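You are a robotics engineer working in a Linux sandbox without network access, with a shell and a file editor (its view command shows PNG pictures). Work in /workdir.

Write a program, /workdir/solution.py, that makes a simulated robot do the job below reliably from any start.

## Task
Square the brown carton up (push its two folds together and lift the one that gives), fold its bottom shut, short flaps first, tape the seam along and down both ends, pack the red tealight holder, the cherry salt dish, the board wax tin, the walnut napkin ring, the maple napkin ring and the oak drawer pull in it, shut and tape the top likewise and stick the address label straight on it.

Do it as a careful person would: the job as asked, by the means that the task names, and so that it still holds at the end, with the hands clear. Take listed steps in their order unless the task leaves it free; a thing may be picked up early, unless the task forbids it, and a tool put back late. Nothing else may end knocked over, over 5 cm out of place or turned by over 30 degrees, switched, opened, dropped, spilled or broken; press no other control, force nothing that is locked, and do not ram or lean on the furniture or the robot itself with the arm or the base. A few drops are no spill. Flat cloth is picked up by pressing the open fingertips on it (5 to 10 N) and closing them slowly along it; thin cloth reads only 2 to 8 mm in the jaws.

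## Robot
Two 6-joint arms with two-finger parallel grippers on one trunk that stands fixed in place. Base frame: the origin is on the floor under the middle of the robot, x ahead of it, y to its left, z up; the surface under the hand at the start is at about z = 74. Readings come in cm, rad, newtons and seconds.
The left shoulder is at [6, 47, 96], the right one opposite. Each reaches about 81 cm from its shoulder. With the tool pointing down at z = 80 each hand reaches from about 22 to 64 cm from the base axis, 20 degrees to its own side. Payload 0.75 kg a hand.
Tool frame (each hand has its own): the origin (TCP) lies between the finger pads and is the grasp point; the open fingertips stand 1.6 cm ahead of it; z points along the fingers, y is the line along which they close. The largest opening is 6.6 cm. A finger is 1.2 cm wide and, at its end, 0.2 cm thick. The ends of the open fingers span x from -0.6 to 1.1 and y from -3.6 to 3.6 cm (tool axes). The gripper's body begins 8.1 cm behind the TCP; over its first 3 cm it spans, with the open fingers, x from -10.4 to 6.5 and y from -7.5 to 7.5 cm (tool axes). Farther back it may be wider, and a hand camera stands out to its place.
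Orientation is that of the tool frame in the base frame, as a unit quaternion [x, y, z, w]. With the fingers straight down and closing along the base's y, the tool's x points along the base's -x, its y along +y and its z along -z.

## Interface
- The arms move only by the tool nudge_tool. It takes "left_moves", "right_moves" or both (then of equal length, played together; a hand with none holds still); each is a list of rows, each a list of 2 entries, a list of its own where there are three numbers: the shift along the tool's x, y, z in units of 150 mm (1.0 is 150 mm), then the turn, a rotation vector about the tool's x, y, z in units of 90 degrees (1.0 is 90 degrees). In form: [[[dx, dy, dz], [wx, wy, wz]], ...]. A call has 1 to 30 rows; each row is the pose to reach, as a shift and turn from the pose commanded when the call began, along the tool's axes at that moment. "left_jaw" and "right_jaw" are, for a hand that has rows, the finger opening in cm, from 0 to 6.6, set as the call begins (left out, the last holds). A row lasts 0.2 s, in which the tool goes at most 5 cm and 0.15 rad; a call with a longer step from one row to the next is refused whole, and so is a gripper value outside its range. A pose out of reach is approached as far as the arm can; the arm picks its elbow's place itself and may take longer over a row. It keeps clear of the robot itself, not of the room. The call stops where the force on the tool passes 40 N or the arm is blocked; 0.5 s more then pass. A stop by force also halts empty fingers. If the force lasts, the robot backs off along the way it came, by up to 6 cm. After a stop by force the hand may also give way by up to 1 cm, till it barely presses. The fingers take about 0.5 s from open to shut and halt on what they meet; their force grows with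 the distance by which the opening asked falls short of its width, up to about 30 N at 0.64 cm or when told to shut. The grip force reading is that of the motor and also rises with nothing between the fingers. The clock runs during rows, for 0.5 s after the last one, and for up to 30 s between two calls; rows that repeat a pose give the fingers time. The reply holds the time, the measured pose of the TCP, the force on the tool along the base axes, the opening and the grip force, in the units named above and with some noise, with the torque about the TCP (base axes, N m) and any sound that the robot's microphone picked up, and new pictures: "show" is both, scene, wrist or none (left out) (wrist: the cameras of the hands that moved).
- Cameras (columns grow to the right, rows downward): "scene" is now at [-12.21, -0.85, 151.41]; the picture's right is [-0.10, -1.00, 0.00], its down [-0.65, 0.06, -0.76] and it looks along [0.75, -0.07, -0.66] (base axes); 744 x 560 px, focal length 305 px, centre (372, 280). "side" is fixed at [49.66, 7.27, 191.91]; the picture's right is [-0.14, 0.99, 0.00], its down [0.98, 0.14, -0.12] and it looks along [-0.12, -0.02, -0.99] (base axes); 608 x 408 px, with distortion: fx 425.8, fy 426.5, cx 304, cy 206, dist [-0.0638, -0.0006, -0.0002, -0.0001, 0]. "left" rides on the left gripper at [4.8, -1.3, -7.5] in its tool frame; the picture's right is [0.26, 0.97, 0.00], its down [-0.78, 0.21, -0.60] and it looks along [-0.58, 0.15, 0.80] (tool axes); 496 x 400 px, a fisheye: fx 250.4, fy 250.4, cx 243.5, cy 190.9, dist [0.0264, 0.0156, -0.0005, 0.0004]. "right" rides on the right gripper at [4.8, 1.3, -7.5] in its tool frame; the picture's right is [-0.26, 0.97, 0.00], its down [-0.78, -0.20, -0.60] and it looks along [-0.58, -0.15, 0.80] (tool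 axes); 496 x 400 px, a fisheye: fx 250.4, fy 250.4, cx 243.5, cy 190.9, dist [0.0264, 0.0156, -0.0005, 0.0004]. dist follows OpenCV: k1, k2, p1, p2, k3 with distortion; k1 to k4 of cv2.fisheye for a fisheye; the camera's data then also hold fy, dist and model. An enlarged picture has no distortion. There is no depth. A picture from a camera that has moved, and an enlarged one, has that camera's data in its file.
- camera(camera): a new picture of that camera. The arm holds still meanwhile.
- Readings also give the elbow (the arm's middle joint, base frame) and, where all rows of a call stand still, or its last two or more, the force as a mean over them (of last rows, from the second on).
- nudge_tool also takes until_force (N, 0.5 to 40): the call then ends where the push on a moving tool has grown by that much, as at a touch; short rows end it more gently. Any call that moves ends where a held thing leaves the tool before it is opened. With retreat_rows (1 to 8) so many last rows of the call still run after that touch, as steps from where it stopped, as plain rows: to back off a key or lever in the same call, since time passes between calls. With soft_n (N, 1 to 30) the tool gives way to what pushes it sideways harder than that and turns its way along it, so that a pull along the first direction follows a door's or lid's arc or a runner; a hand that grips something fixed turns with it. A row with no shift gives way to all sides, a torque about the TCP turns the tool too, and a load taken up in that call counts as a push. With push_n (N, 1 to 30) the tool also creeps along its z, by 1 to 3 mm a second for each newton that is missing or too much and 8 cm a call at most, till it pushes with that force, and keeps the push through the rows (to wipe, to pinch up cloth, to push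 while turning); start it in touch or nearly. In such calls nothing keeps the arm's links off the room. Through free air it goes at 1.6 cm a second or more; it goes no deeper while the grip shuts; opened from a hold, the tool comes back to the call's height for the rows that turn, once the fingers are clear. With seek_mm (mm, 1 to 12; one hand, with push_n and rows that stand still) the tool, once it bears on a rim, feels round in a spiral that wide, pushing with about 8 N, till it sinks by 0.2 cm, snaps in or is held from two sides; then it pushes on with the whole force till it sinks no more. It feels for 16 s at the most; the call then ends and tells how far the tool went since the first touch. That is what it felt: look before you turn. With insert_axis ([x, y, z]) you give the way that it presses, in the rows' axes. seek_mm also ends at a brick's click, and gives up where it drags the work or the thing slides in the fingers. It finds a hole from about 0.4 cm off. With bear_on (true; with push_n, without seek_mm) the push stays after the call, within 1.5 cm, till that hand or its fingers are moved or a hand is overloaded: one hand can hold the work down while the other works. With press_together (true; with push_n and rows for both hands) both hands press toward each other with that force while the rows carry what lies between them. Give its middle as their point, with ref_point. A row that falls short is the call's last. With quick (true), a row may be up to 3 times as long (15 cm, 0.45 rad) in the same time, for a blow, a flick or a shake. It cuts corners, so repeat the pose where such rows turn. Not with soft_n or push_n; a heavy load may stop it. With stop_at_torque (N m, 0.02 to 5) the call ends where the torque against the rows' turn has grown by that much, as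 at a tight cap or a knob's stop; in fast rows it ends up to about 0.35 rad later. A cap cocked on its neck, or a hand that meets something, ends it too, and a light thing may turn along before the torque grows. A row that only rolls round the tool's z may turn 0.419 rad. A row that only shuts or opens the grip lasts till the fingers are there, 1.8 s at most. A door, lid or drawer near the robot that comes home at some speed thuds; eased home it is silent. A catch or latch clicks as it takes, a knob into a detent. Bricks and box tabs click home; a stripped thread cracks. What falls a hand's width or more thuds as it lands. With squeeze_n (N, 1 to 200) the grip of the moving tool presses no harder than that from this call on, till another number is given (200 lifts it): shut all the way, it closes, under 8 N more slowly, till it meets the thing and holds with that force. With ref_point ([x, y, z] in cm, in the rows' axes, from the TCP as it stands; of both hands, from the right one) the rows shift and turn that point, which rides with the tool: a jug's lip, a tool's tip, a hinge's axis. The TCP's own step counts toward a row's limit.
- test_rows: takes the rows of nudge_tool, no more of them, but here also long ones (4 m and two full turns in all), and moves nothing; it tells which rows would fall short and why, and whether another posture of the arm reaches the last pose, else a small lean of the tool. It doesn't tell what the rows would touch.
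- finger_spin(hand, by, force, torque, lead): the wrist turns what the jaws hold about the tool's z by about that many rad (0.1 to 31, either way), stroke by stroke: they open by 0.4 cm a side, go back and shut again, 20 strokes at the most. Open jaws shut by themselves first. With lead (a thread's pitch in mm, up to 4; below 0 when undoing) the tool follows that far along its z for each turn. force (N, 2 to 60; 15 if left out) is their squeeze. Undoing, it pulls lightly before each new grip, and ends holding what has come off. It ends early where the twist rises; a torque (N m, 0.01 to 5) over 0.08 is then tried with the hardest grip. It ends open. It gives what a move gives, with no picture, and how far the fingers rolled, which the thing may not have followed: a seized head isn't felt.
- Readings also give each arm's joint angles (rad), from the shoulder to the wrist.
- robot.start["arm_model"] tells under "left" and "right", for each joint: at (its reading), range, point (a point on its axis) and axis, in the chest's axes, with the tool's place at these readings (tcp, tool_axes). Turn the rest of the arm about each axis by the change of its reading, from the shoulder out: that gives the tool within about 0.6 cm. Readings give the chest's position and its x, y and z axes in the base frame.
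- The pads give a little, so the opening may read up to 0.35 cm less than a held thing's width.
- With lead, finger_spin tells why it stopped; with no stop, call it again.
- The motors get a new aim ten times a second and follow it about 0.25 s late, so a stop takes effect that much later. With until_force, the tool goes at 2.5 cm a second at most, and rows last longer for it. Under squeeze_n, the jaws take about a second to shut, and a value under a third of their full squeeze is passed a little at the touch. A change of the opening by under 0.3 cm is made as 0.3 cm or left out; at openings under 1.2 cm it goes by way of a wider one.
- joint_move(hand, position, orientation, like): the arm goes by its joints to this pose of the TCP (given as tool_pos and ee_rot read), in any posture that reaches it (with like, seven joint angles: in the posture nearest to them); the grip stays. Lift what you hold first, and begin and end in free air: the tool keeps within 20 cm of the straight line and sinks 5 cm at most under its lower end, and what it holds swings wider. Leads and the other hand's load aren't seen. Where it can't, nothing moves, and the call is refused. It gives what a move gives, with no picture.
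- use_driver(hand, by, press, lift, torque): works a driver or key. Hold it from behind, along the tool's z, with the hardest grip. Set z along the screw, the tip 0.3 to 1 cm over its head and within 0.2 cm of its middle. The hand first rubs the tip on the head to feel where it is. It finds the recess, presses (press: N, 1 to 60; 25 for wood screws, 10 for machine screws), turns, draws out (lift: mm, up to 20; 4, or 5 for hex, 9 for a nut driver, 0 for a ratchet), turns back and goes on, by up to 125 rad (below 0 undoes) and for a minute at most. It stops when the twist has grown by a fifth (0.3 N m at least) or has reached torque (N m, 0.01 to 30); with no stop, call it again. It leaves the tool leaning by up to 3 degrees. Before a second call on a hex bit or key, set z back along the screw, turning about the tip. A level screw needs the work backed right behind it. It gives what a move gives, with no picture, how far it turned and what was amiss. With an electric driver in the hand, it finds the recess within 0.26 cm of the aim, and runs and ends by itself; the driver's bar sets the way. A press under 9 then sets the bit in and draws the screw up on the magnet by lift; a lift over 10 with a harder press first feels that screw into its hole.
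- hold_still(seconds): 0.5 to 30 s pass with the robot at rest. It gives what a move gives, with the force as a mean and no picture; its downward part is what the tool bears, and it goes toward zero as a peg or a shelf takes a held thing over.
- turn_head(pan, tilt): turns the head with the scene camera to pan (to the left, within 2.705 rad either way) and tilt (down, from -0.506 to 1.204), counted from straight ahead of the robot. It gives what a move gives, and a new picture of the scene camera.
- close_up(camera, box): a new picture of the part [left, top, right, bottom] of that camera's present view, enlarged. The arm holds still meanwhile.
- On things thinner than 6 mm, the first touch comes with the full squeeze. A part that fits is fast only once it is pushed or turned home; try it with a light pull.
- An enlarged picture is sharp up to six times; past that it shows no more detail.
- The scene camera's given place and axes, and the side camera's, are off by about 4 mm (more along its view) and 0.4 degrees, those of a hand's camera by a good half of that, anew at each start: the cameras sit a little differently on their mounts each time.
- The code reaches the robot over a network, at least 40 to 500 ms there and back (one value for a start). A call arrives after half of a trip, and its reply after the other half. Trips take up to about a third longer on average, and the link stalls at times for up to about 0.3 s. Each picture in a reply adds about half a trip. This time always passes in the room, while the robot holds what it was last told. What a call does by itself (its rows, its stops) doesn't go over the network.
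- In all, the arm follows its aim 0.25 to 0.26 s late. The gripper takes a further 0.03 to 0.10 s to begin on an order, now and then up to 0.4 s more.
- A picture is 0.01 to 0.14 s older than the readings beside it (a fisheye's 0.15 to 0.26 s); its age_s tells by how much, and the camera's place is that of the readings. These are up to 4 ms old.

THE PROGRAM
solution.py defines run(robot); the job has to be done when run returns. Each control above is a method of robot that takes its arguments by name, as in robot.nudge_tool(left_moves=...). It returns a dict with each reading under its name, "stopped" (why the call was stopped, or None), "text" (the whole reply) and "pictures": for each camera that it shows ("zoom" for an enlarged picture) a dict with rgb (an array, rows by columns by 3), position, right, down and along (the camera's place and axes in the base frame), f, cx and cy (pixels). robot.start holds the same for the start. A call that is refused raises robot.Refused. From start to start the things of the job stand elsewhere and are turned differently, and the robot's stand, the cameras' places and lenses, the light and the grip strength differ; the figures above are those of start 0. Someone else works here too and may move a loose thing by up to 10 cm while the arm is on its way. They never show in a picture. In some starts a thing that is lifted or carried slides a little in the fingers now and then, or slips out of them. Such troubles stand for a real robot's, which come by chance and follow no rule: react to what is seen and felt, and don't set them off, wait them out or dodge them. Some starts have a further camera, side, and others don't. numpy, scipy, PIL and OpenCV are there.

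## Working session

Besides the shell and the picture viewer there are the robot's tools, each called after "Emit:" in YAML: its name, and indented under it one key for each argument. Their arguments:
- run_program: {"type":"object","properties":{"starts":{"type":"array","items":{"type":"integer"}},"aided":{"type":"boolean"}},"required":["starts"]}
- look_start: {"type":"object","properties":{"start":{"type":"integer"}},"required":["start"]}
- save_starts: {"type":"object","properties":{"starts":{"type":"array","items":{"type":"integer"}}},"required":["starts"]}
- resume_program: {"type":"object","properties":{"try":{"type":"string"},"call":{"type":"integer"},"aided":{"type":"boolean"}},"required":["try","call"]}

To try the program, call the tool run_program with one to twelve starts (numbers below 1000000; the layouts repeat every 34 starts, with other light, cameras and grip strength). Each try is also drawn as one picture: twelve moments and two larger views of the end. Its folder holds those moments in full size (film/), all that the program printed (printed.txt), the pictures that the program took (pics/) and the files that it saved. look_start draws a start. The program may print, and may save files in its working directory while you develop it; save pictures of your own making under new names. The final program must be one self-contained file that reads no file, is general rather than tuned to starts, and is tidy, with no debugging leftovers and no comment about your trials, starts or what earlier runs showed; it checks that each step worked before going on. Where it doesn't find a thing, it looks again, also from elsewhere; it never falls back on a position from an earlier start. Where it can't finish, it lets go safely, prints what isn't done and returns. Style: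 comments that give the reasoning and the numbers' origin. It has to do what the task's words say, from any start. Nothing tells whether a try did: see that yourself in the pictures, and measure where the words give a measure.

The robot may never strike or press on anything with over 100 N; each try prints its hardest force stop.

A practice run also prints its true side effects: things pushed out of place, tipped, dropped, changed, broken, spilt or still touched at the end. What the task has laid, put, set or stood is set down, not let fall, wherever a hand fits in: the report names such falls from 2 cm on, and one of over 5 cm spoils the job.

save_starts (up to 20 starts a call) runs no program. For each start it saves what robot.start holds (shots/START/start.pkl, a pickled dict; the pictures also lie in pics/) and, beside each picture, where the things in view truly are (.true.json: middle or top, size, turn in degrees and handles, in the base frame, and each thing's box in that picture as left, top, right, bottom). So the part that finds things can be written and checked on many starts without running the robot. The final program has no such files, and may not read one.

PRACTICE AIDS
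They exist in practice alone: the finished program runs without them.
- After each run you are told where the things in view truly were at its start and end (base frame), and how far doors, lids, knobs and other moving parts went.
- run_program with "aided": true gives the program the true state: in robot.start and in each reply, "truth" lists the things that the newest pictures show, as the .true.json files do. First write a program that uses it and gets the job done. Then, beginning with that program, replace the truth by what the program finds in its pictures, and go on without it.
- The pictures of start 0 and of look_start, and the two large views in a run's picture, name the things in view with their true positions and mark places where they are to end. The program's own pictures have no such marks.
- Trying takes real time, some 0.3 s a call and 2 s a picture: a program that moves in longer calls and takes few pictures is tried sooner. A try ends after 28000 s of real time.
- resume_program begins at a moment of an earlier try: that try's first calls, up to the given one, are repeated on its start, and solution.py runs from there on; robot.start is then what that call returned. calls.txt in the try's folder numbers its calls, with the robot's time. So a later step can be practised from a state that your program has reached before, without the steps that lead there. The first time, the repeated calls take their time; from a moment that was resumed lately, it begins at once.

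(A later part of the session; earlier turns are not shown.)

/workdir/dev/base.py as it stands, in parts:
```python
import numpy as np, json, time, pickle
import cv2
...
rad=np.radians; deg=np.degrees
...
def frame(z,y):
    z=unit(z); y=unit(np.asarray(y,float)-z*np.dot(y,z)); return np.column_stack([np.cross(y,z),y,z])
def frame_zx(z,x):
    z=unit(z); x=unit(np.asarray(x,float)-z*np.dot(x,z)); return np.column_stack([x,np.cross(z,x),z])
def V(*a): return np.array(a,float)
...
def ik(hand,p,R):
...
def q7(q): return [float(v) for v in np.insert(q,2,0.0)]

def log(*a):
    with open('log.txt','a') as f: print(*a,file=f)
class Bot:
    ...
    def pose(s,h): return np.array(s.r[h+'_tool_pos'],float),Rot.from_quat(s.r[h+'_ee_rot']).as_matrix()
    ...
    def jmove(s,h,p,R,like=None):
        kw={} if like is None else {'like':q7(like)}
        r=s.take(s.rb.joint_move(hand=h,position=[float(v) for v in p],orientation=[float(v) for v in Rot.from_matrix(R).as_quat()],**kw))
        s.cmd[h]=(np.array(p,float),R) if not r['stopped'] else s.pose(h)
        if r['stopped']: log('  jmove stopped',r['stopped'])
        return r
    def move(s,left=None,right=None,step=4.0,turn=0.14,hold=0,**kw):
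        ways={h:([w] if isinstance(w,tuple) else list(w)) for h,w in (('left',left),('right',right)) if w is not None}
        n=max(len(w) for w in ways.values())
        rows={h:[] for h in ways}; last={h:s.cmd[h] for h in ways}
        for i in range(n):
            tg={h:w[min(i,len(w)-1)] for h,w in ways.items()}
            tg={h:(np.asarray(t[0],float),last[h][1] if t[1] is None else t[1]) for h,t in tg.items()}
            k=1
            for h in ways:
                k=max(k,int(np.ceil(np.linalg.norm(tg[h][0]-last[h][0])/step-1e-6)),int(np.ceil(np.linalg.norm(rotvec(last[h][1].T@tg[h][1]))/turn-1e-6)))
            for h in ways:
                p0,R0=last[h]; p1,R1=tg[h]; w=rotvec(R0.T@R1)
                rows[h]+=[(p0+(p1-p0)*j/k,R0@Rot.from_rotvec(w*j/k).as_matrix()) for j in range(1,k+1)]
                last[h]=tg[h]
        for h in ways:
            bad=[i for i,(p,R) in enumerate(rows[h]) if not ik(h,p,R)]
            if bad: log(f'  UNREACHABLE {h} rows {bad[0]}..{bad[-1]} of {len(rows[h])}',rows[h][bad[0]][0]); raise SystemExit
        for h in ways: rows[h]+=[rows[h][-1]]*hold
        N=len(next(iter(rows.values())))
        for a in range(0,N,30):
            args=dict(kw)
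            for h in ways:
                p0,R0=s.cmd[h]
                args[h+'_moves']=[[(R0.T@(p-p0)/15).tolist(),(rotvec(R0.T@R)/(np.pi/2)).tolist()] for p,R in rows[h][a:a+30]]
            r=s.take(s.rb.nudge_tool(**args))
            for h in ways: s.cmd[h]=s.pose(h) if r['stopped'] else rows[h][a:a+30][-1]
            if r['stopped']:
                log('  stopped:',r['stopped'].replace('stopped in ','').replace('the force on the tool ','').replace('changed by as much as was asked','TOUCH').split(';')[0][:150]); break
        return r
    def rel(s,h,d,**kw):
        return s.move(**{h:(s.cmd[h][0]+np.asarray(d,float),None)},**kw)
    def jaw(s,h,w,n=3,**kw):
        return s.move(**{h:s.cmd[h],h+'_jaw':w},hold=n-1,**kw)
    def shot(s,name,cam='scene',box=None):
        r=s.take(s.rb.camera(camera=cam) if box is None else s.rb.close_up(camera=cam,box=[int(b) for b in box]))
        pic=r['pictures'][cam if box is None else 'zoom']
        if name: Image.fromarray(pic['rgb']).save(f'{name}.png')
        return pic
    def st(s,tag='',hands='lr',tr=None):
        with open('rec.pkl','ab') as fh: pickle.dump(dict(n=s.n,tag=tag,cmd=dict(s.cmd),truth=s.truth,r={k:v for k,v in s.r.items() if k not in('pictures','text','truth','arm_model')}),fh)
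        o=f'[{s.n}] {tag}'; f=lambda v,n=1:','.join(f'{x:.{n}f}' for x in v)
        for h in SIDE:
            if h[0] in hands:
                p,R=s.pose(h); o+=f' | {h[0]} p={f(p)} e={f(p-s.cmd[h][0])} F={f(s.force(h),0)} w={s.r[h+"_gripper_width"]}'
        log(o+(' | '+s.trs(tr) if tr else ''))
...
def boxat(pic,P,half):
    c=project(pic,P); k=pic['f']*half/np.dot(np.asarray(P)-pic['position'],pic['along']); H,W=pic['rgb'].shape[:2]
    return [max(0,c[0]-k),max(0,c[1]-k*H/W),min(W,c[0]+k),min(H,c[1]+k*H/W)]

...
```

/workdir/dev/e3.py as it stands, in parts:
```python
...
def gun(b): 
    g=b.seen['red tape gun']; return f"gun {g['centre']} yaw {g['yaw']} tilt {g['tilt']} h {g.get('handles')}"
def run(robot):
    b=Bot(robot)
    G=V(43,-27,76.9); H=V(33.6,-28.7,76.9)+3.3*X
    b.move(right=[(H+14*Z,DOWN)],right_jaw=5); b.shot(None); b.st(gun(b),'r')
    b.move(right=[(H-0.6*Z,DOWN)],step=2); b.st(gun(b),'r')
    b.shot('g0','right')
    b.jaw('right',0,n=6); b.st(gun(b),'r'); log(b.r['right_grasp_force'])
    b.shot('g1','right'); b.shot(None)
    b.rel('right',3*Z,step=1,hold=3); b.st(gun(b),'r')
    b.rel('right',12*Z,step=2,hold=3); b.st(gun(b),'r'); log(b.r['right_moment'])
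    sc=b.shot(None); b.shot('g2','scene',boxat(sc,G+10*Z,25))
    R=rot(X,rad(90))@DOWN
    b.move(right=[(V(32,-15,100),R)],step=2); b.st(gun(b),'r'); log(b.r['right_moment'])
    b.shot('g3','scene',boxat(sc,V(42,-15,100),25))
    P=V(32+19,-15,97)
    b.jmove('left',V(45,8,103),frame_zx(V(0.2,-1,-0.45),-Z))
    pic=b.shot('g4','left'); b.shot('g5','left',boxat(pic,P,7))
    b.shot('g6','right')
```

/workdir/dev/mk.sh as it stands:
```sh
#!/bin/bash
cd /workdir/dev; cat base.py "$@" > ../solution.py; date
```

View /tmp/m.png

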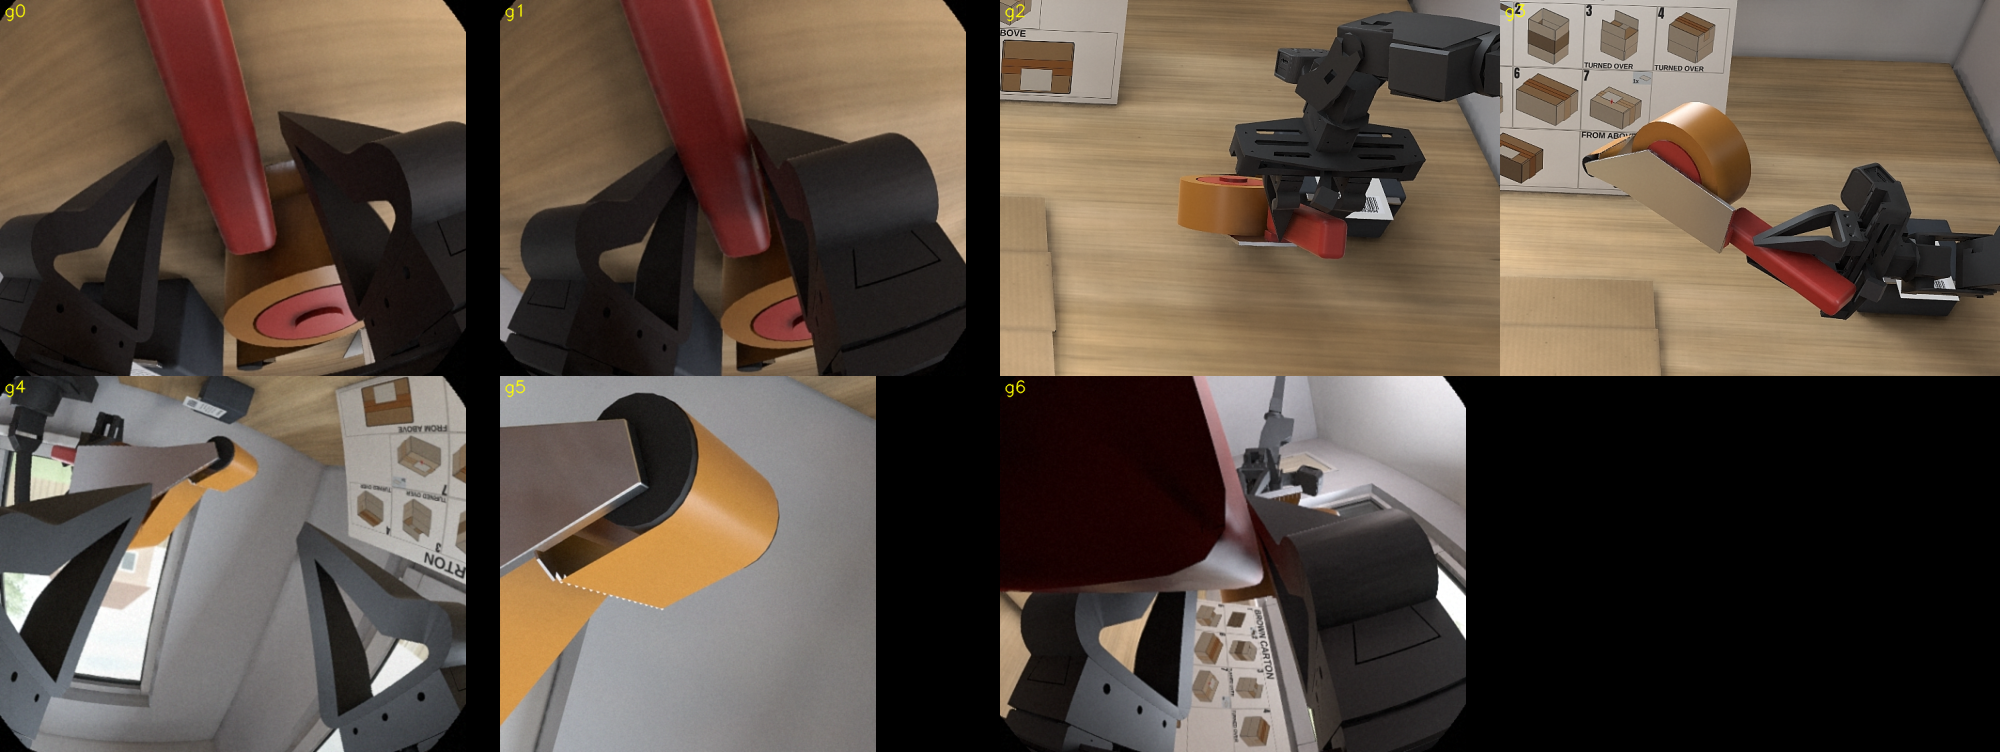

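```bash
cd /workdir/dev && python3 - <<'EOF'
s=open('e3.py').read()
s=s[:s.index('def run')]
s+='''def run(robot):
    b=Bot(robot)
    H=V(33.6,-28.7,76.9)+2.6*X
    be=rad(40); Rg=frame(V(np.sin(be),0,-np.cos(be)),Y)
    Gm=np.column_stack([X,-Y,-Z])   # a,d,w
    P=H-0.7*Z+0.5*X
    b.move(right=[(P+14*Z,Rg)],right_jaw=5); b.shot(None); b.st(gun(b),'r')
    b.move(right=[(P-0.4*Z,Rg)],step=2,until_force=10); b.st(gun(b),'r')
    b.jaw('right',0,n=6); b.st(gun(b),'r')
    p0,R0=b.pose('right')
    rol=V(43+14.0,-27-5.1,76.9)
    T=R0.T@(rol-p0); Gt=R0.T@Gm
    def gp(c,p):
        p=rad(p); a=V(np.cos(p),0,-np.sin(p)); d=V(-np.sin(p),0,-np.cos(p)); R=np.column_stack([a,d,np.cross(a,d)])@Gt.T
        return (c-R@T,R)
    b.rel('right',15*Z,step=1.5,hold=3); b.st(gun(b),'r'); log(b.r['right_moment'])
    b.move(right=gp(V(50,-16,100),10),step=2); b.st(gun(b),'r')
    b.move(right=gp(V(50,-16,80),60),step=2); b.st(gun(b),'r')
    b.jmove('left',V(43,3,88),frame_zx(V(0.0,-1,-0.15),Z))
    b.shot('g0','left'); sc=b.shot(None); box=boxat(sc,V(42,-16,84),24); b.shot('g1','scene',box)
    b.rel('right',-8*Z,until_force=6); b.st('touch '+gun(b),'r')
    c=b.pose('right')[0]+b.pose('right')[1]@T; log('roller',c)
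    b.shot('g2','left')
    b.move(right=gp(c-0.4*Z,60)); b.st('press '+gun(b),'r')
    b.move(right=gp(c-0.6*Z-12*X,60),step=1); b.st('pull '+gun(b),'r')
    b.shot('g3','left'); b.shot('g4','scene',box)
    b.move(right=gp(c+4*Z-15*X,60),step=1); b.st('lift '+gun(b),'r')
    b.shot('g5','left')
    b.move(right=gp(c+4*Z-15*X,110),step=1,turn=0.07); b.st('110 '+gun(b),'r')
    b.shot('g6','left')
    b.move(right=gp(c+4*Z-15*X,140),step=1,turn=0.07); b.st('140 '+gun(b),'r')
    b.shot('g7','left')
    b.move(right=gp(c+3*Z-19*X,145),step=1,turn=0.07); b.st('145 '+gun(b),'r')
    b.shot('g8','left')
    log(b.r['text']); log(list(b.seen))
'''
open('e3.py','w').write(s)
EOF
./mk.sh e3.py
```

```text
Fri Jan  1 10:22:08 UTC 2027
```

Emit:
run_program:
  starts: [27]
  aided: true

```text
start 27: the program ran to its end; ended at 39 s after 21 calls; force stops 0; side effects: order gun is still touched; picture: runs/023_start27/film.png
truly, at the start (base frame, cm): brown carton middle [37.0, 18.4, 74.2], turned -89.0 degrees; red tealight holder middle [51.9, 47.2, 76.9], turned -100.0 degrees; brown carton inside top [32.6, 18.3, 82.3], turned -89.0 degrees; cherry salt dish middle [33.2, 41.6, 76.7], turned -100.0 degrees; board wax tin middle [50.4, 38.6, 76.3], turned -100.0 degrees; walnut napkin ring middle [34.8, 50.3, 76.7], turned -100.0 degrees; maple napkin ring middle [41.8, 40.1, 76.7], turned -100.0 degrees; oak drawer pull middle [43.4, 48.7, 76.9], turned -100.0 degrees; address label middle [49.7, -41.0, 81.5], turned -90.0 degrees; brown carton back bottom flap middle [28.3, 2.2, 75.1], turned to 0.0 degrees (shut 90.0, open 0.0); brown carton back wall middle [37.4, 2.4, 75.1], turned to 178.0 degrees (shut 90.0, open 0.0); brown carton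 back top flap middle [46.5, 2.6, 75.1], turned to 0.0 degrees (shut 90.0, open 0.0); brown carton front bottom flap middle [27.9, 18.2, 74.2], turned to 0.0 degrees (shut 90.0, open 0.0); brown carton left bottom flap middle [28.2, 21.2, 74.8], turned to 0.0 degrees (shut 90.0, open 0.0); brown carton left wall middle [37.0, 21.4, 74.8], turned to 2.0 degrees (shut 90.0, open 0.0); brown carton front top flap middle [46.2, 18.6, 74.2], turned to 0.0 degrees (shut 90.0, open 0.0)
truly, at the end (base frame, cm): red tealight holder middle [51.9, 47.2, 76.9], turned -100.0 degrees; brown carton inside top [32.6, 18.3, 82.3], turned -89.0 degrees; cherry salt dish middle [33.2, 41.6, 76.7], turned -100.0 degrees; board wax tin middle [50.4, 38.6, 76.3], turned -100.0 degrees; walnut napkin ring middle [34.8, 50.3, 76.7], turned -100.0 degrees; maple napkin ring middle [41.8, 40.1, 76.7], turned -100.0 degrees; oak drawer pull middle [43.4, 48.7, 76.9], turned -100.0 degrees; address label middle [49.7, -41.0, 81.5], turned -90.0 degrees; red tape gun middle [49.7, -34.0, 96.6], turned 167.0 degrees; brown carton back top flap middle [46.5, 2.6, 75.1], turned to 0.0 degrees (shut 90.0, open 0.0); brown carton right top flap middle [46.2, -0.4, 74.5], turned to -0.0 degrees (shut 90.0, open 0.0); brown carton back wall middle [37.4, 2.4, 75.1], turned to 178.0 degrees (shut 90.0, open 0.0); brown carton front top flap middle [46.2, 18.6, 74.2], turned to 0.0 degrees (shut 90.0, open 0.0); brown carton back bottom flap middle [28.3, 2.2, 75.1], turned to 0.0 degrees (shut 90.0, open 0.0); brown carton left top flap middle [45.7, 21.6, 74.8], turned to 0.0 degrees (shut 90.0, open 0.0); brown carton left wall middle [37.0, 21.4, 74.8], turned to 2.0 degrees (shut 90.0, open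 0.0)
truly, parts that move: brown carton back bottom flap turns from 90 (shut) to 0 (open) degrees: 0 at the start, 0 to 0 on the way, 0 at the end; brown carton back wall turns from 90 (shut) to 0 (open) degrees: 178 at the start, 178 to 178 on the way, 178 at the end; brown carton back top flap turns from 90 (shut) to 0 (open) degrees: 0 at the start, 0 to 0 on the way, 0 at the end; brown carton front bottom flap turns from 90 (shut) to 0 (open) degrees: 0 at the start, 0 to 0 on the way, 0 at the end; brown carton left bottom flap turns from 90 (shut) to 0 (open) degrees: 0 at the start, 0 to 0 on the way, 0 at the end; brown carton left wall turns from 90 (shut) to 0 (open) degrees: 2 at the start, 2 to 2 on the way, 2 at the end; brown carton front top flap turns from 90 (shut) to 0 (open) degrees: 0 at the start, 0 to 0 on the way, 0 at the end; brown carton left top flap turns from 90 (shut) to 0 (open) degrees: 0 at the start, 0 to 0 on the way, 0 at the end
```

```bash
cd /workdir && dev/L; python3 dev/util.py 3 560 'g*.png'
```

```text
runs/023_start27
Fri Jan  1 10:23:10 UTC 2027
[2] gun [43.0, -27.0, 76.9] yaw 0.0 tilt 0 h [[33.6, -28.7, 76.9]] | r p=36.6,-28.5,90.1 e=-0.1,0.2,-0.1 F=1,2,-1 w=5.0
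[3] gun [42.8, -27.0, 77.1] yaw 0.0 tilt 3 h [[33.5, -28.7, 76.6]] | r p=36.3,-28.5,76.0 e=-0.4,0.2,0.2 F=-3,-1,6 w=5.0
[4] gun [42.9, -27.9, 77.1] yaw -3.0 tilt 3 h [[33.5, -29.2, 76.6]] | r p=36.4,-28.3,76.0 e=-0.3,0.4,0.2 F=-3,-2,6 w=2.2
[5] gun [41.6, -29.2, 89.4] yaw -3.0 tilt 4 h [[32.2, -30.5, 89.9]] | r p=36.1,-29.0,89.7 e=-0.6,-0.3,-1.1 F=0,1,-7 w=2.18
[0.04, 0.29, 0.09]
[6] gun [37.5, -20.0, 98.7] yaw -2.0 tilt 51 h [[28.0, -20.8, 99.4]] | r p=32.7,-20.9,99.7 e=2.4,-5.8,-7.6 F=1,1,-4 w=2.17
[7] gun [48.8, -24.7, 91.5] yaw -39.0 tilt 56 h [[42.4, -21.5, 97.8]] | r p=44.9,-23.3,94.6 e=1.9,-8.2,-5.1 F=-3,3,-5 w=2.17
  stopped: row 1 (right hand): TOUCH
[12] touch gun [48.7, -24.8, 90.4] yaw -37.0 tilt 57 h [[42.3, -21.8, 96.7]] | r p=44.9,-23.6,93.5 e=0.0,0.0,0.0 F=-1,-0,-4 w=2.17
roller [ 53.58 -35.18  78.32]
[14] press gun [51.0, -33.2, 95.9] yaw 12.0 tilt 95 h [[44.9, -34.3, 103.1]] | r p=46.8,-34.3,98.0 e=0.2,-0.0,0.3 F=1,-0,-2 w=2.17
[15] pull gun [39.2, -33.1, 95.2] yaw 13.0 tilt 96 h [[33.0, -34.2, 102.4]] | r p=34.8,-34.3,97.2 e=0.2,0.0,-0.3 F=4,0,-5 w=2.17
[18] lift gun [35.9, -33.1, 99.7] yaw 13.0 tilt 96 h [[29.7, -34.2, 106.8]] | r p=31.7,-34.3,101.8 e=0.1,-0.1,-0.3 F=4,-0,-4 w=2.17
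[20] 110 gun [49.6, -34.1, 96.6] yaw 167.0 tilt 95 h [[51.3, -34.9, 106.0]] | r p=49.2,-34.5,100.5 e=0.0,-0.3,0.1 F=-5,-0,-4 w=2.17
  UNREACHABLE right rows 10..10 of 11 [ 56.84 -34.27  92.67]
7
```

View /tmp/m.png

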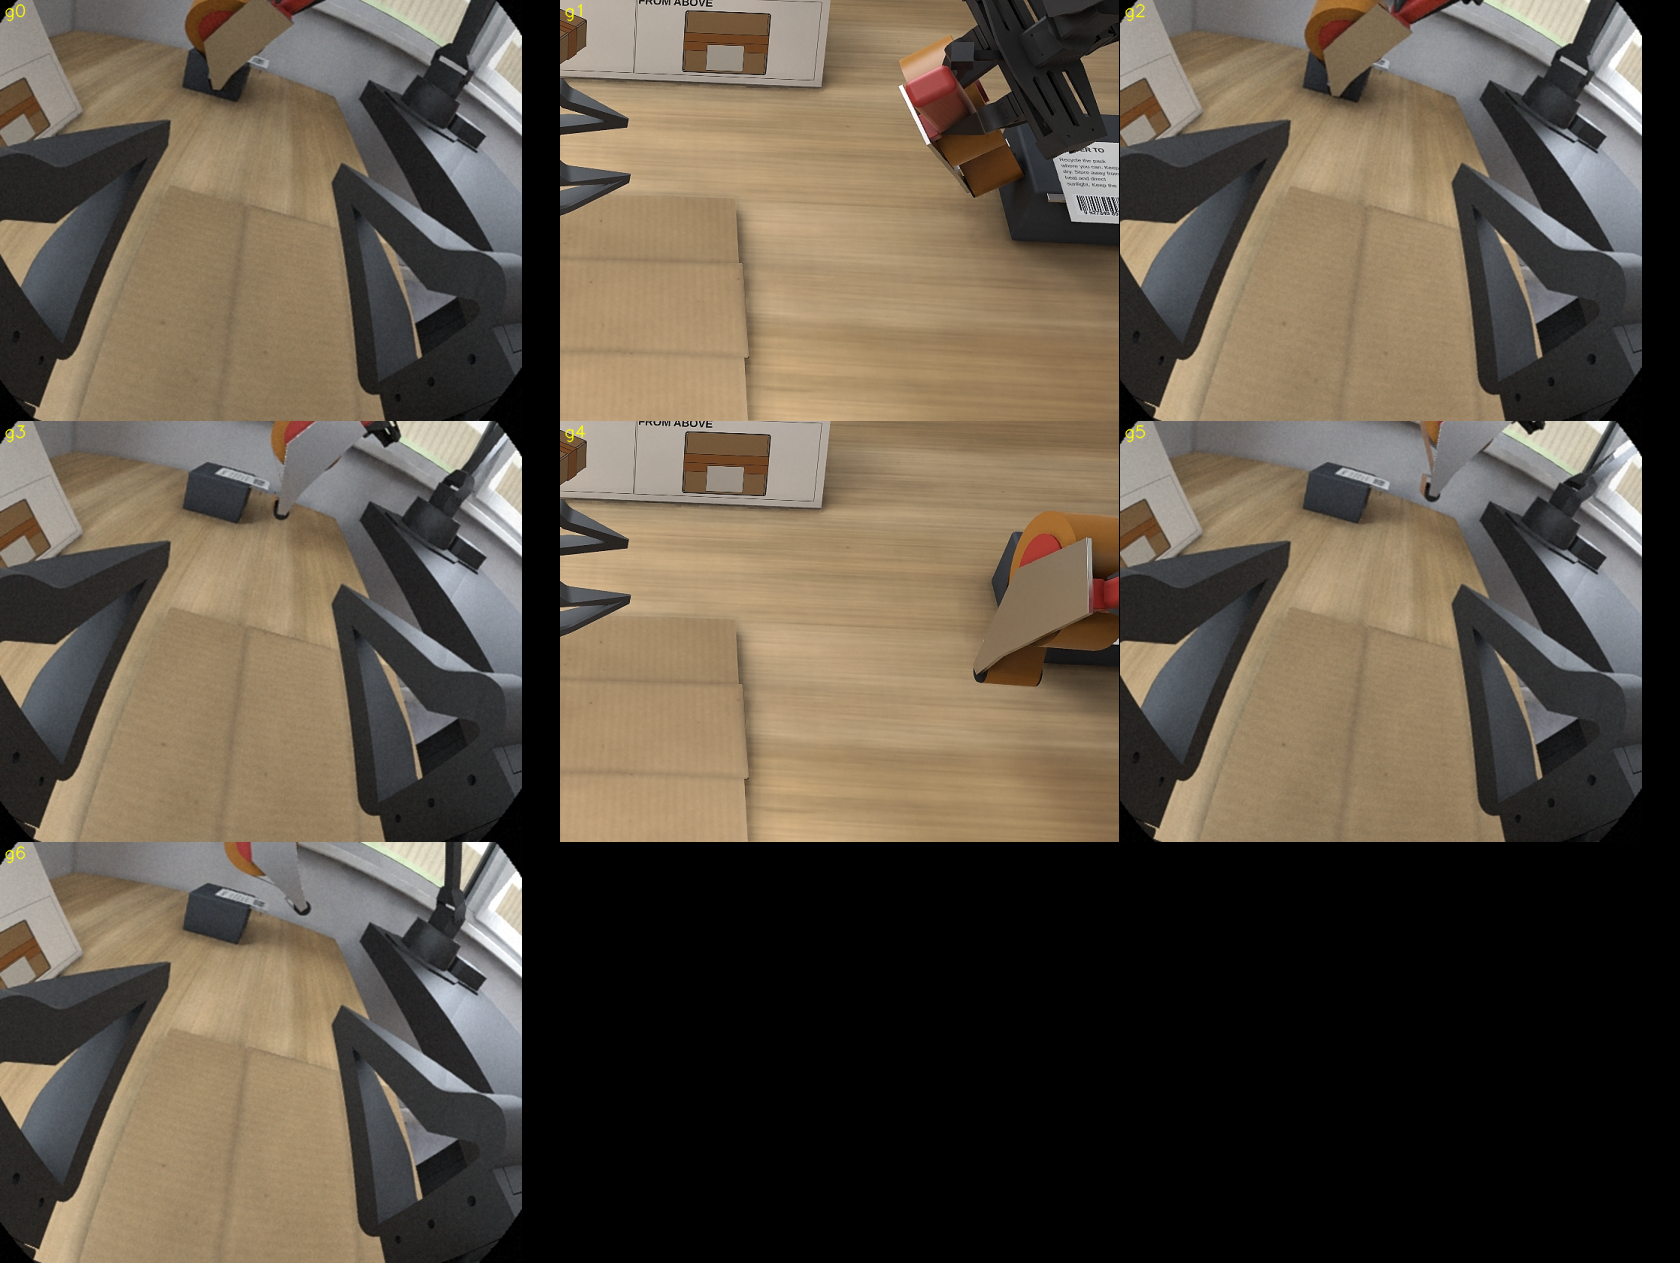

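```bash
cd /workdir/dev && python3 - <<'EOF'
s=open('base.py').read()
s=s.replace("""            bad=[i for i,(p,R) in enumerate(rows[h]) if not ik(h,p,R)]
            if bad: log(f'  UNREACHABLE {h} rows {bad[0]}..{bad[-1]} of {len(rows[h])}',rows[h][bad[0]][0]); raise SystemExit
""","""            q=s.q(h)
            for i,(p,R) in enumerate(rows[h]):
                qs=ik(h,p,R)
                if not qs: log(f'  UNREACHABLE {h} row {i} of {len(rows[h])}',p); raise SystemExit
                q2=min(qs,key=lambda a:np.abs(a-q).sum())
                if np.abs(q2-q).max()>0.9: log(f'  JUMP {h} row {i} of {len(rows[h])}',q,q2); raise SystemExit
                q=q2
""")
s=s.replace("""            if r['stopped']:
                log('  stopped:'""","""            ex=[l for l in r['text'].split('\\n') if not re.match(r'(time|left_|right_|chest|head|truth)',l)]
            if ex and not r['stopped']: log('  text:',' / '.join(ex)[:300])
            if r['stopped']:
                log('  stopped:'""")
s=s.replace("import numpy as np, json, time, pickle","import numpy as np, json, time, pickle, re")
s=s.replace("""        kw={} if like is None else {'like':q7(like)}
""","""        if like is None:
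            qs=ik(h,p,R)
            if not qs: log('  UNREACHABLE jmove',h,p); raise SystemExit
            like=min(qs,key=lambda a:np.abs(a-s.q(h)).sum())
        kw={'like':q7(like)}
""")
open('base.py','w').write(s)
EOF
cat > /tmp/a.py <<'EOF'
import sys; sys.path.insert(0,'/workdir/dev')
from util import *
H=V(33.6,-28.7,76.9)+2.6*X
be=rad(40); Rg=frame(V(np.sin(be),0,-np.cos(be)),Y)
Gm=np.column_stack([X,-Y,-Z]); p0=V(36.4,-28.3,76); R0=Rg
rol=V(43+14.0,-27-5.1,76.9)
T=R0.T@(rol-p0); Gt=R0.T@Gm
def gp(c,p):
    p=rad(p); a=V(np.cos(p),0,-np.sin(p)); d=V(-np.sin(p),0,-np.cos(p)); R=np.column_stack([a,d,np.cross(a,d)])@Gt.T
    return (c-R@T,R)
print(ik('right',p0+15*Z,Rg))
for c,p in [((50,-16,100),10),((50,-16,95),30),((50,-16,80),60),((38,-16,76),60),((35,-16,80),90),((35,-16,80),110),((35,-16,80),140),((55,0,88),90),((55,0,92),60),((33,0,92),60),((33,0,88),45),((33,0,80),45)]:
    print(c,p,ik('right',*gp(V(*c),p)))
EOF
python3 /tmp/a.py
```

```text
[array([ 0.82, -0.09,  2.39, -1.04,  0.57,  1.65]), array([ 0.82, -0.09,  2.39,  2.1 , -0.57, -1.5 ])]
(50, -16, 100) 10 [array([ 0.96, -0.35,  2.51, -2.98,  0.48, -1.57]), array([ 0.96, -0.35,  2.51,  0.16, -0.48,  1.57])]
(50, -16, 95) 30 [array([ 0.78, -0.33,  2.29,  1.9 ,  0.17,  0.03])]
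(50, -16, 80) 60 [array([0.5 , 0.08, 1.99, 1.25, 0.58, 0.89]), array([ 0.5 ,  0.08,  1.99, -1.89, -0.58, -2.26])]
(38, -16, 76) 60 [array([ 0.73, -0.13,  2.41,  1.76,  0.37,  0.46]), array([ 0.73, -0.13,  2.41, -1.38, -0.37, -2.68])]
(35, -16, 80) 90 [array([0.47, 0.11, 1.87, 0.98, 0.96, 1.53]), array([ 0.47,  0.11,  1.87, -2.16, -0.96, -1.61])]
(35, -16, 80) 110 [array([0.36, 0.46, 1.45, 0.97, 1.31, 1.78]), array([ 0.36,  0.46,  1.45, -2.17, -1.31, -1.36])]
(35, -16, 80) 140 [array([0.28, 1.14, 0.58, 1.1 , 1.77, 2.31]), array([ 0.28,  1.14,  0.58, -2.04, -1.77, -0.83])]
(55, 0, 88) 90 []
(55, 0, 92) 60 [array([0.74, 0.44, 1.05, 0.51, 0.78, 1.86]), array([ 0.74,  0.44,  1.05, -2.63, -0.78, -1.28])]
(33, 0, 92) 60 [array([ 1.18, -0.02,  1.7 , -0.  ,  0.48,  2.5 ])]
(33, 0, 88) 45 [array([ 1.39, -0.02,  1.99, -1.28,  0.33, -2.63]), array([ 1.39, -0.02,  1.99,  1.86, -0.33,  0.52])]
(33, 0, 80) 45 [array([ 1.39,  0.12,  2.12, -2.06,  0.36, -1.8 ]), array([ 1.39,  0.12,  2.12,  1.08, -0.36,  1.34])]
```

```bash
cd /workdir/dev && python3 - <<'EOF'
s=open('e3.py').read()
s=s[:s.index("    b.move(right=gp(V(50,-16,100),10)")]
s=s.replace("be=rad(40)","be=rad(37)")
s+='''    b.jmove('right',*gp(V(47,-16,90),70),like=V(0.5,0.08,1.99,1.25,0.58,0.89)); b.st(gun(b),'r')
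    b.move(right=gp(V(47,-16,78),70),step=2); b.st(gun(b),'r')
    b.jmove('left',V(40,1,85),frame_zx(V(0.0,-1,0.0),Z))
    b.shot('g0','left'); sc=b.shot(None); box=boxat(sc,V(42,-16,80),20)
    b.rel('right',-8*Z,until_force=9); b.st('touch '+gun(b),'r')
    c=b.pose('right')[0]+b.pose('right')[1]@T; log('roller',c)
    b.move(right=gp(c-0.4*Z,70)); b.st('press '+gun(b),'r')
    pic=b.shot('g1','left'); lb=boxat(pic,V(40,-16,78),11)
    b.move(right=gp(c-0.6*Z-11*X,70),step=1); b.st('pull '+gun(b),'r')
    b.shot('g3','left',lb); b.shot('g4','scene',box)
    b.move(right=gp(c+4*Z-14*X,70),step=1); b.st('lift '+gun(b),'r')
    b.shot('g5','left',lb)
    b.move(right=gp(c+4*Z-14*X,110),step=1,turn=0.07); b.st('110 '+gun(b),'r')
    b.shot('g6','left',lb)
    b.move(right=gp(c+4*Z-14*X,135),step=1,turn=0.07); b.st('135 '+gun(b),'r')
    b.shot('g7','left',lb)
    b.move(right=gp(c+2*Z-17*X,140),step=1,turn=0.07); b.st('140 '+gun(b),'r')
    b.shot('g8','left',lb); b.shot('g9','scene',box)
    log(list(b.seen))
'''
open('e3.py','w').write(s)
EOF
./mk.sh e3.py
```

```text
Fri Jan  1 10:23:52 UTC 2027
```

Emit:
run_program:
  starts: [27]
  aided: true

```text
start 27: the program ran to its end; ended at 45 s after 25 calls; force stops 0; side effects: order gun is still touched; carton left top is still touched; picture: runs/024_start27/film.png
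truly, at the start (base frame, cm): brown carton middle [37.0, 18.4, 74.2], turned -89.0 degrees; red tealight holder middle [51.9, 47.2, 76.9], turned -100.0 degrees; brown carton inside top [32.6, 18.3, 82.3], turned -89.0 degrees; cherry salt dish middle [33.2, 41.6, 76.7], turned -100.0 degrees; board wax tin middle [50.4, 38.6, 76.3], turned -100.0 degrees; walnut napkin ring middle [34.8, 50.3, 76.7], turned -100.0 degrees; maple napkin ring middle [41.8, 40.1, 76.7], turned -100.0 degrees; oak drawer pull middle [43.4, 48.7, 76.9], turned -100.0 degrees; address label middle [49.7, -41.0, 81.5], turned -90.0 degrees; brown carton back bottom flap middle [28.3, 2.2, 75.1], turned to 0.0 degrees (shut 90.0, open 0.0); brown carton back wall middle [37.4, 2.4, 75.1], turned to 178.0 degrees (shut 90.0, open 0.0); brown carton back top flap middle [46.5, 2.6, 75.1], turned to 0.0 degrees (shut 90.0, open 0.0); brown carton front bottom flap middle [27.9, 18.2, 74.2], turned to 0.0 degrees (shut 90.0, open 0.0); brown carton left bottom flap middle [28.2, 21.2, 74.8], turned to 0.0 degrees (shut 90.0, open 0.0); brown carton left wall middle [37.0, 21.4, 74.8], turned to 2.0 degrees (shut 90.0, open 0.0); brown carton front top flap middle [46.2, 18.6, 74.2], turned to 0.0 degrees (shut 90.0, open 0.0)
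truly, at the end (base frame, cm): red tealight holder middle [51.9, 47.2, 76.9], turned -100.0 degrees; brown carton inside top [32.7, 17.8, 82.3], turned -89.0 degrees; cherry salt dish middle [33.2, 41.6, 76.7], turned -100.0 degrees; board wax tin middle [50.4, 38.6, 76.3], turned -100.0 degrees; walnut napkin ring middle [34.8, 50.3, 76.7], turned -100.0 degrees; maple napkin ring middle [41.8, 40.1, 76.7], turned -100.0 degrees; oak drawer pull middle [43.4, 48.7, 76.9], turned -100.0 degrees; address label middle [49.7, -41.0, 81.5], turned -90.0 degrees; red tape gun middle [47.5, -15.9, 82.5], turned -172.0 degrees; brown carton back top flap middle [46.7, 2.2, 75.1], turned to 0.0 degrees (shut 90.0, open 0.0); brown carton back wall middle [37.6, 1.9, 75.1], turned to 178.0 degrees (shut 90.0, open 0.0); brown carton right top flap middle [46.4, -0.9, 74.5], turned to -0.0 degrees (shut 90.0, open 0.0); brown carton back bottom flap middle [28.5, 1.7, 75.1], turned to 0.0 degrees (shut 90.0, open 0.0); brown carton front top flap middle [46.3, 18.2, 74.2], turned to -0.0 degrees (shut 90.0, open 0.0); brown carton left top flap middle [45.9, 21.2, 74.8], turned to 0.4 degrees (shut 90.0, open 0.0); brown carton left wall middle [37.1, 20.9, 74.8], turned to 2.0 degrees (shut 90.0, open 0.0)
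truly, parts that move: brown carton back bottom flap turns from 90 (shut) to 0 (open) degrees: 0 at the start, 0 to 0 on the way, 0 at the end; brown carton back wall turns from 90 (shut) to 0 (open) degrees: 178 at the start, 178 to 178 on the way, 178 at the end; brown carton back top flap turns from 90 (shut) to 0 (open) degrees: 0 at the start, 0 to 0 on the way, 0 at the end; brown carton front bottom flap turns from 90 (shut) to 0 (open) degrees: 0 at the start, 0 to 0 on the way, 0 at the end; brown carton left bottom flap turns from 90 (shut) to 0 (open) degrees: 0 at the start, 0 to 0 on the way, 0 at the end; brown carton left wall turns from 90 (shut) to 0 (open) degrees: 2 at the start, 2 to 2 on the way, 2 at the end; brown carton front top flap turns from 90 (shut) to 0 (open) degrees: 0 at the start, 0 to 0 on the way, -0 at the end; brown carton left top flap turns from 90 (shut) to 0 (open) degrees: 0.4 at the start, 0.4 to 0.4 on the way, 0.4 at the end
```

```bash
cd /workdir && dev/L; python3 dev/util.py 3 560 'g*.png'
```

```text
runs/024_start27
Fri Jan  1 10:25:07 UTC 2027
  text: right joints allow a turn about the tool's z of: [1.396, -4.538]
[2] gun [43.0, -27.0, 76.9] yaw 0.0 tilt 0 h [[33.6, -28.7, 76.9]] | r p=36.6,-28.5,90.1 e=-0.1,0.2,-0.1 F=2,2,-0 w=5.0
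  text: right joints allow a turn about the tool's z of: [0.349, -5.76]
[3] gun [42.9, -27.0, 76.9] yaw 0.0 tilt 0 h [[33.6, -28.7, 76.9]] | r p=36.4,-28.5,76.0 e=-0.3,0.2,0.2 F=-2,-2,6 w=5.0
  text: right joints allow a turn about the tool's z of: [0.349, -5.76]
[4] gun [42.9, -28.0, 77.0] yaw -2.0 tilt 1 h [[33.5, -29.4, 76.8]] | r p=36.4,-28.3,76.0 e=-0.3,0.4,0.2 F=-2,-2,5 w=2.18
  text: right joints allow a turn about the tool's z of: [1.571, -4.538]
[5] gun [41.5, -29.1, 89.4] yaw -2.0 tilt 6 h [[32.1, -30.4, 90.3]] | r p=36.1,-29.0,89.8 e=-0.6,-0.3,-1.0 F=0,0,-7 w=2.18
[0.04, 0.27, 0.09]
[6] gun [46.4, -15.6, 104.8] yaw -26.0 tilt 82 h [[42.2, -14.5, 113.3]] | r p=43.4,-15.1,108.3 e=-0.1,-0.0,-2.4 F=-1,-0,-5 w=2.17
  text: right joints allow a turn about the tool's z of: [1.92, -4.014]
[7] gun [46.7, -15.4, 94.9] yaw -17.0 tilt 85 h [[42.2, -14.5, 103.3]] | r p=43.3,-15.2,97.9 e=-0.2,-0.1,-0.8 F=1,0,-2 w=2.17
  stopped: row 2 (right hand): TOUCH
[11] touch gun [47.4, -14.8, 90.3] yaw -10.0 tilt 87 h [[42.5, -14.3, 98.4]] | r p=43.6,-14.9,92.8 e=0.0,0.0,0.0 F=0,1,3 w=2.17
roller [ 47.36 -15.58  72.2 ]
  text: right joints allow a turn about the tool's z of: [2.269, -3.665]
[12] press gun [47.4, -14.8, 90.3] yaw -12.0 tilt 86 h [[42.7, -14.2, 98.5]] | r p=43.8,-14.8,92.9 e=-0.1,-0.2,0.4 F=-3,-2,5 w=2.17
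  text: right joints allow a turn about the tool's z of: [2.443, -3.491]
[14] pull gun [37.2, -14.5, 90.3] yaw -11.0 tilt 86 h [[32.3, -13.8, 98.4]] | r p=33.3,-14.6,92.7 e=0.4,0.1,0.5 F=4,2,2 w=2.17
  text: right joints allow a turn about the tool's z of: [2.094, -3.84]
[17] lift gun [33.4, -14.7, 93.5] yaw -18.0 tilt 85 h [[28.9, -13.8, 101.8]] | r p=30.0,-14.6,96.3 e=0.1,-0.0,-0.5 F=3,2,-5 w=2.17
  text: right joints allow a turn about the tool's z of: [1.396, -4.712]
[19] 110 gun [44.1, -15.4, 90.2] yaw -162.0 tilt 85 h [[45.9, -14.4, 99.5]] | r p=43.6,-14.9,93.9 e=-0.4,-0.3,-0.4 F=-4,-1,-3 w=2.17
  text: right joints allow a turn about the tool's z of: [0.873, -5.061]
[21] 135 gun [49.0, -15.9, 84.3] yaw -168.0 tilt 86 h [[54.4, -14.6, 92.0]] | r p=50.3,-14.9,87.5 e=-0.3,-0.2,-0.6 F=-6,-2,-4 w=2.17
  text: right joints allow a turn about the tool's z of: [1.047, -5.061]
[23] 140 gun [47.5, -15.8, 82.6] yaw -171.0 tilt 88 h [[53.5, -14.8, 89.9]] | r p=49.1,-14.9,85.5 e=0.5,-0.3,0.9 F=3,-1,5 w=2.17
['brown carton', 'red tealight holder', 'brown carton inside', 'cherry salt dish', 'board wax tin', 'walnut napkin ring', 'maple napkin ring', 'oak drawer pull', 'address label', 'brown carton back bottom flap', 'brown carton back wall', 'brown carton back top
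9
```

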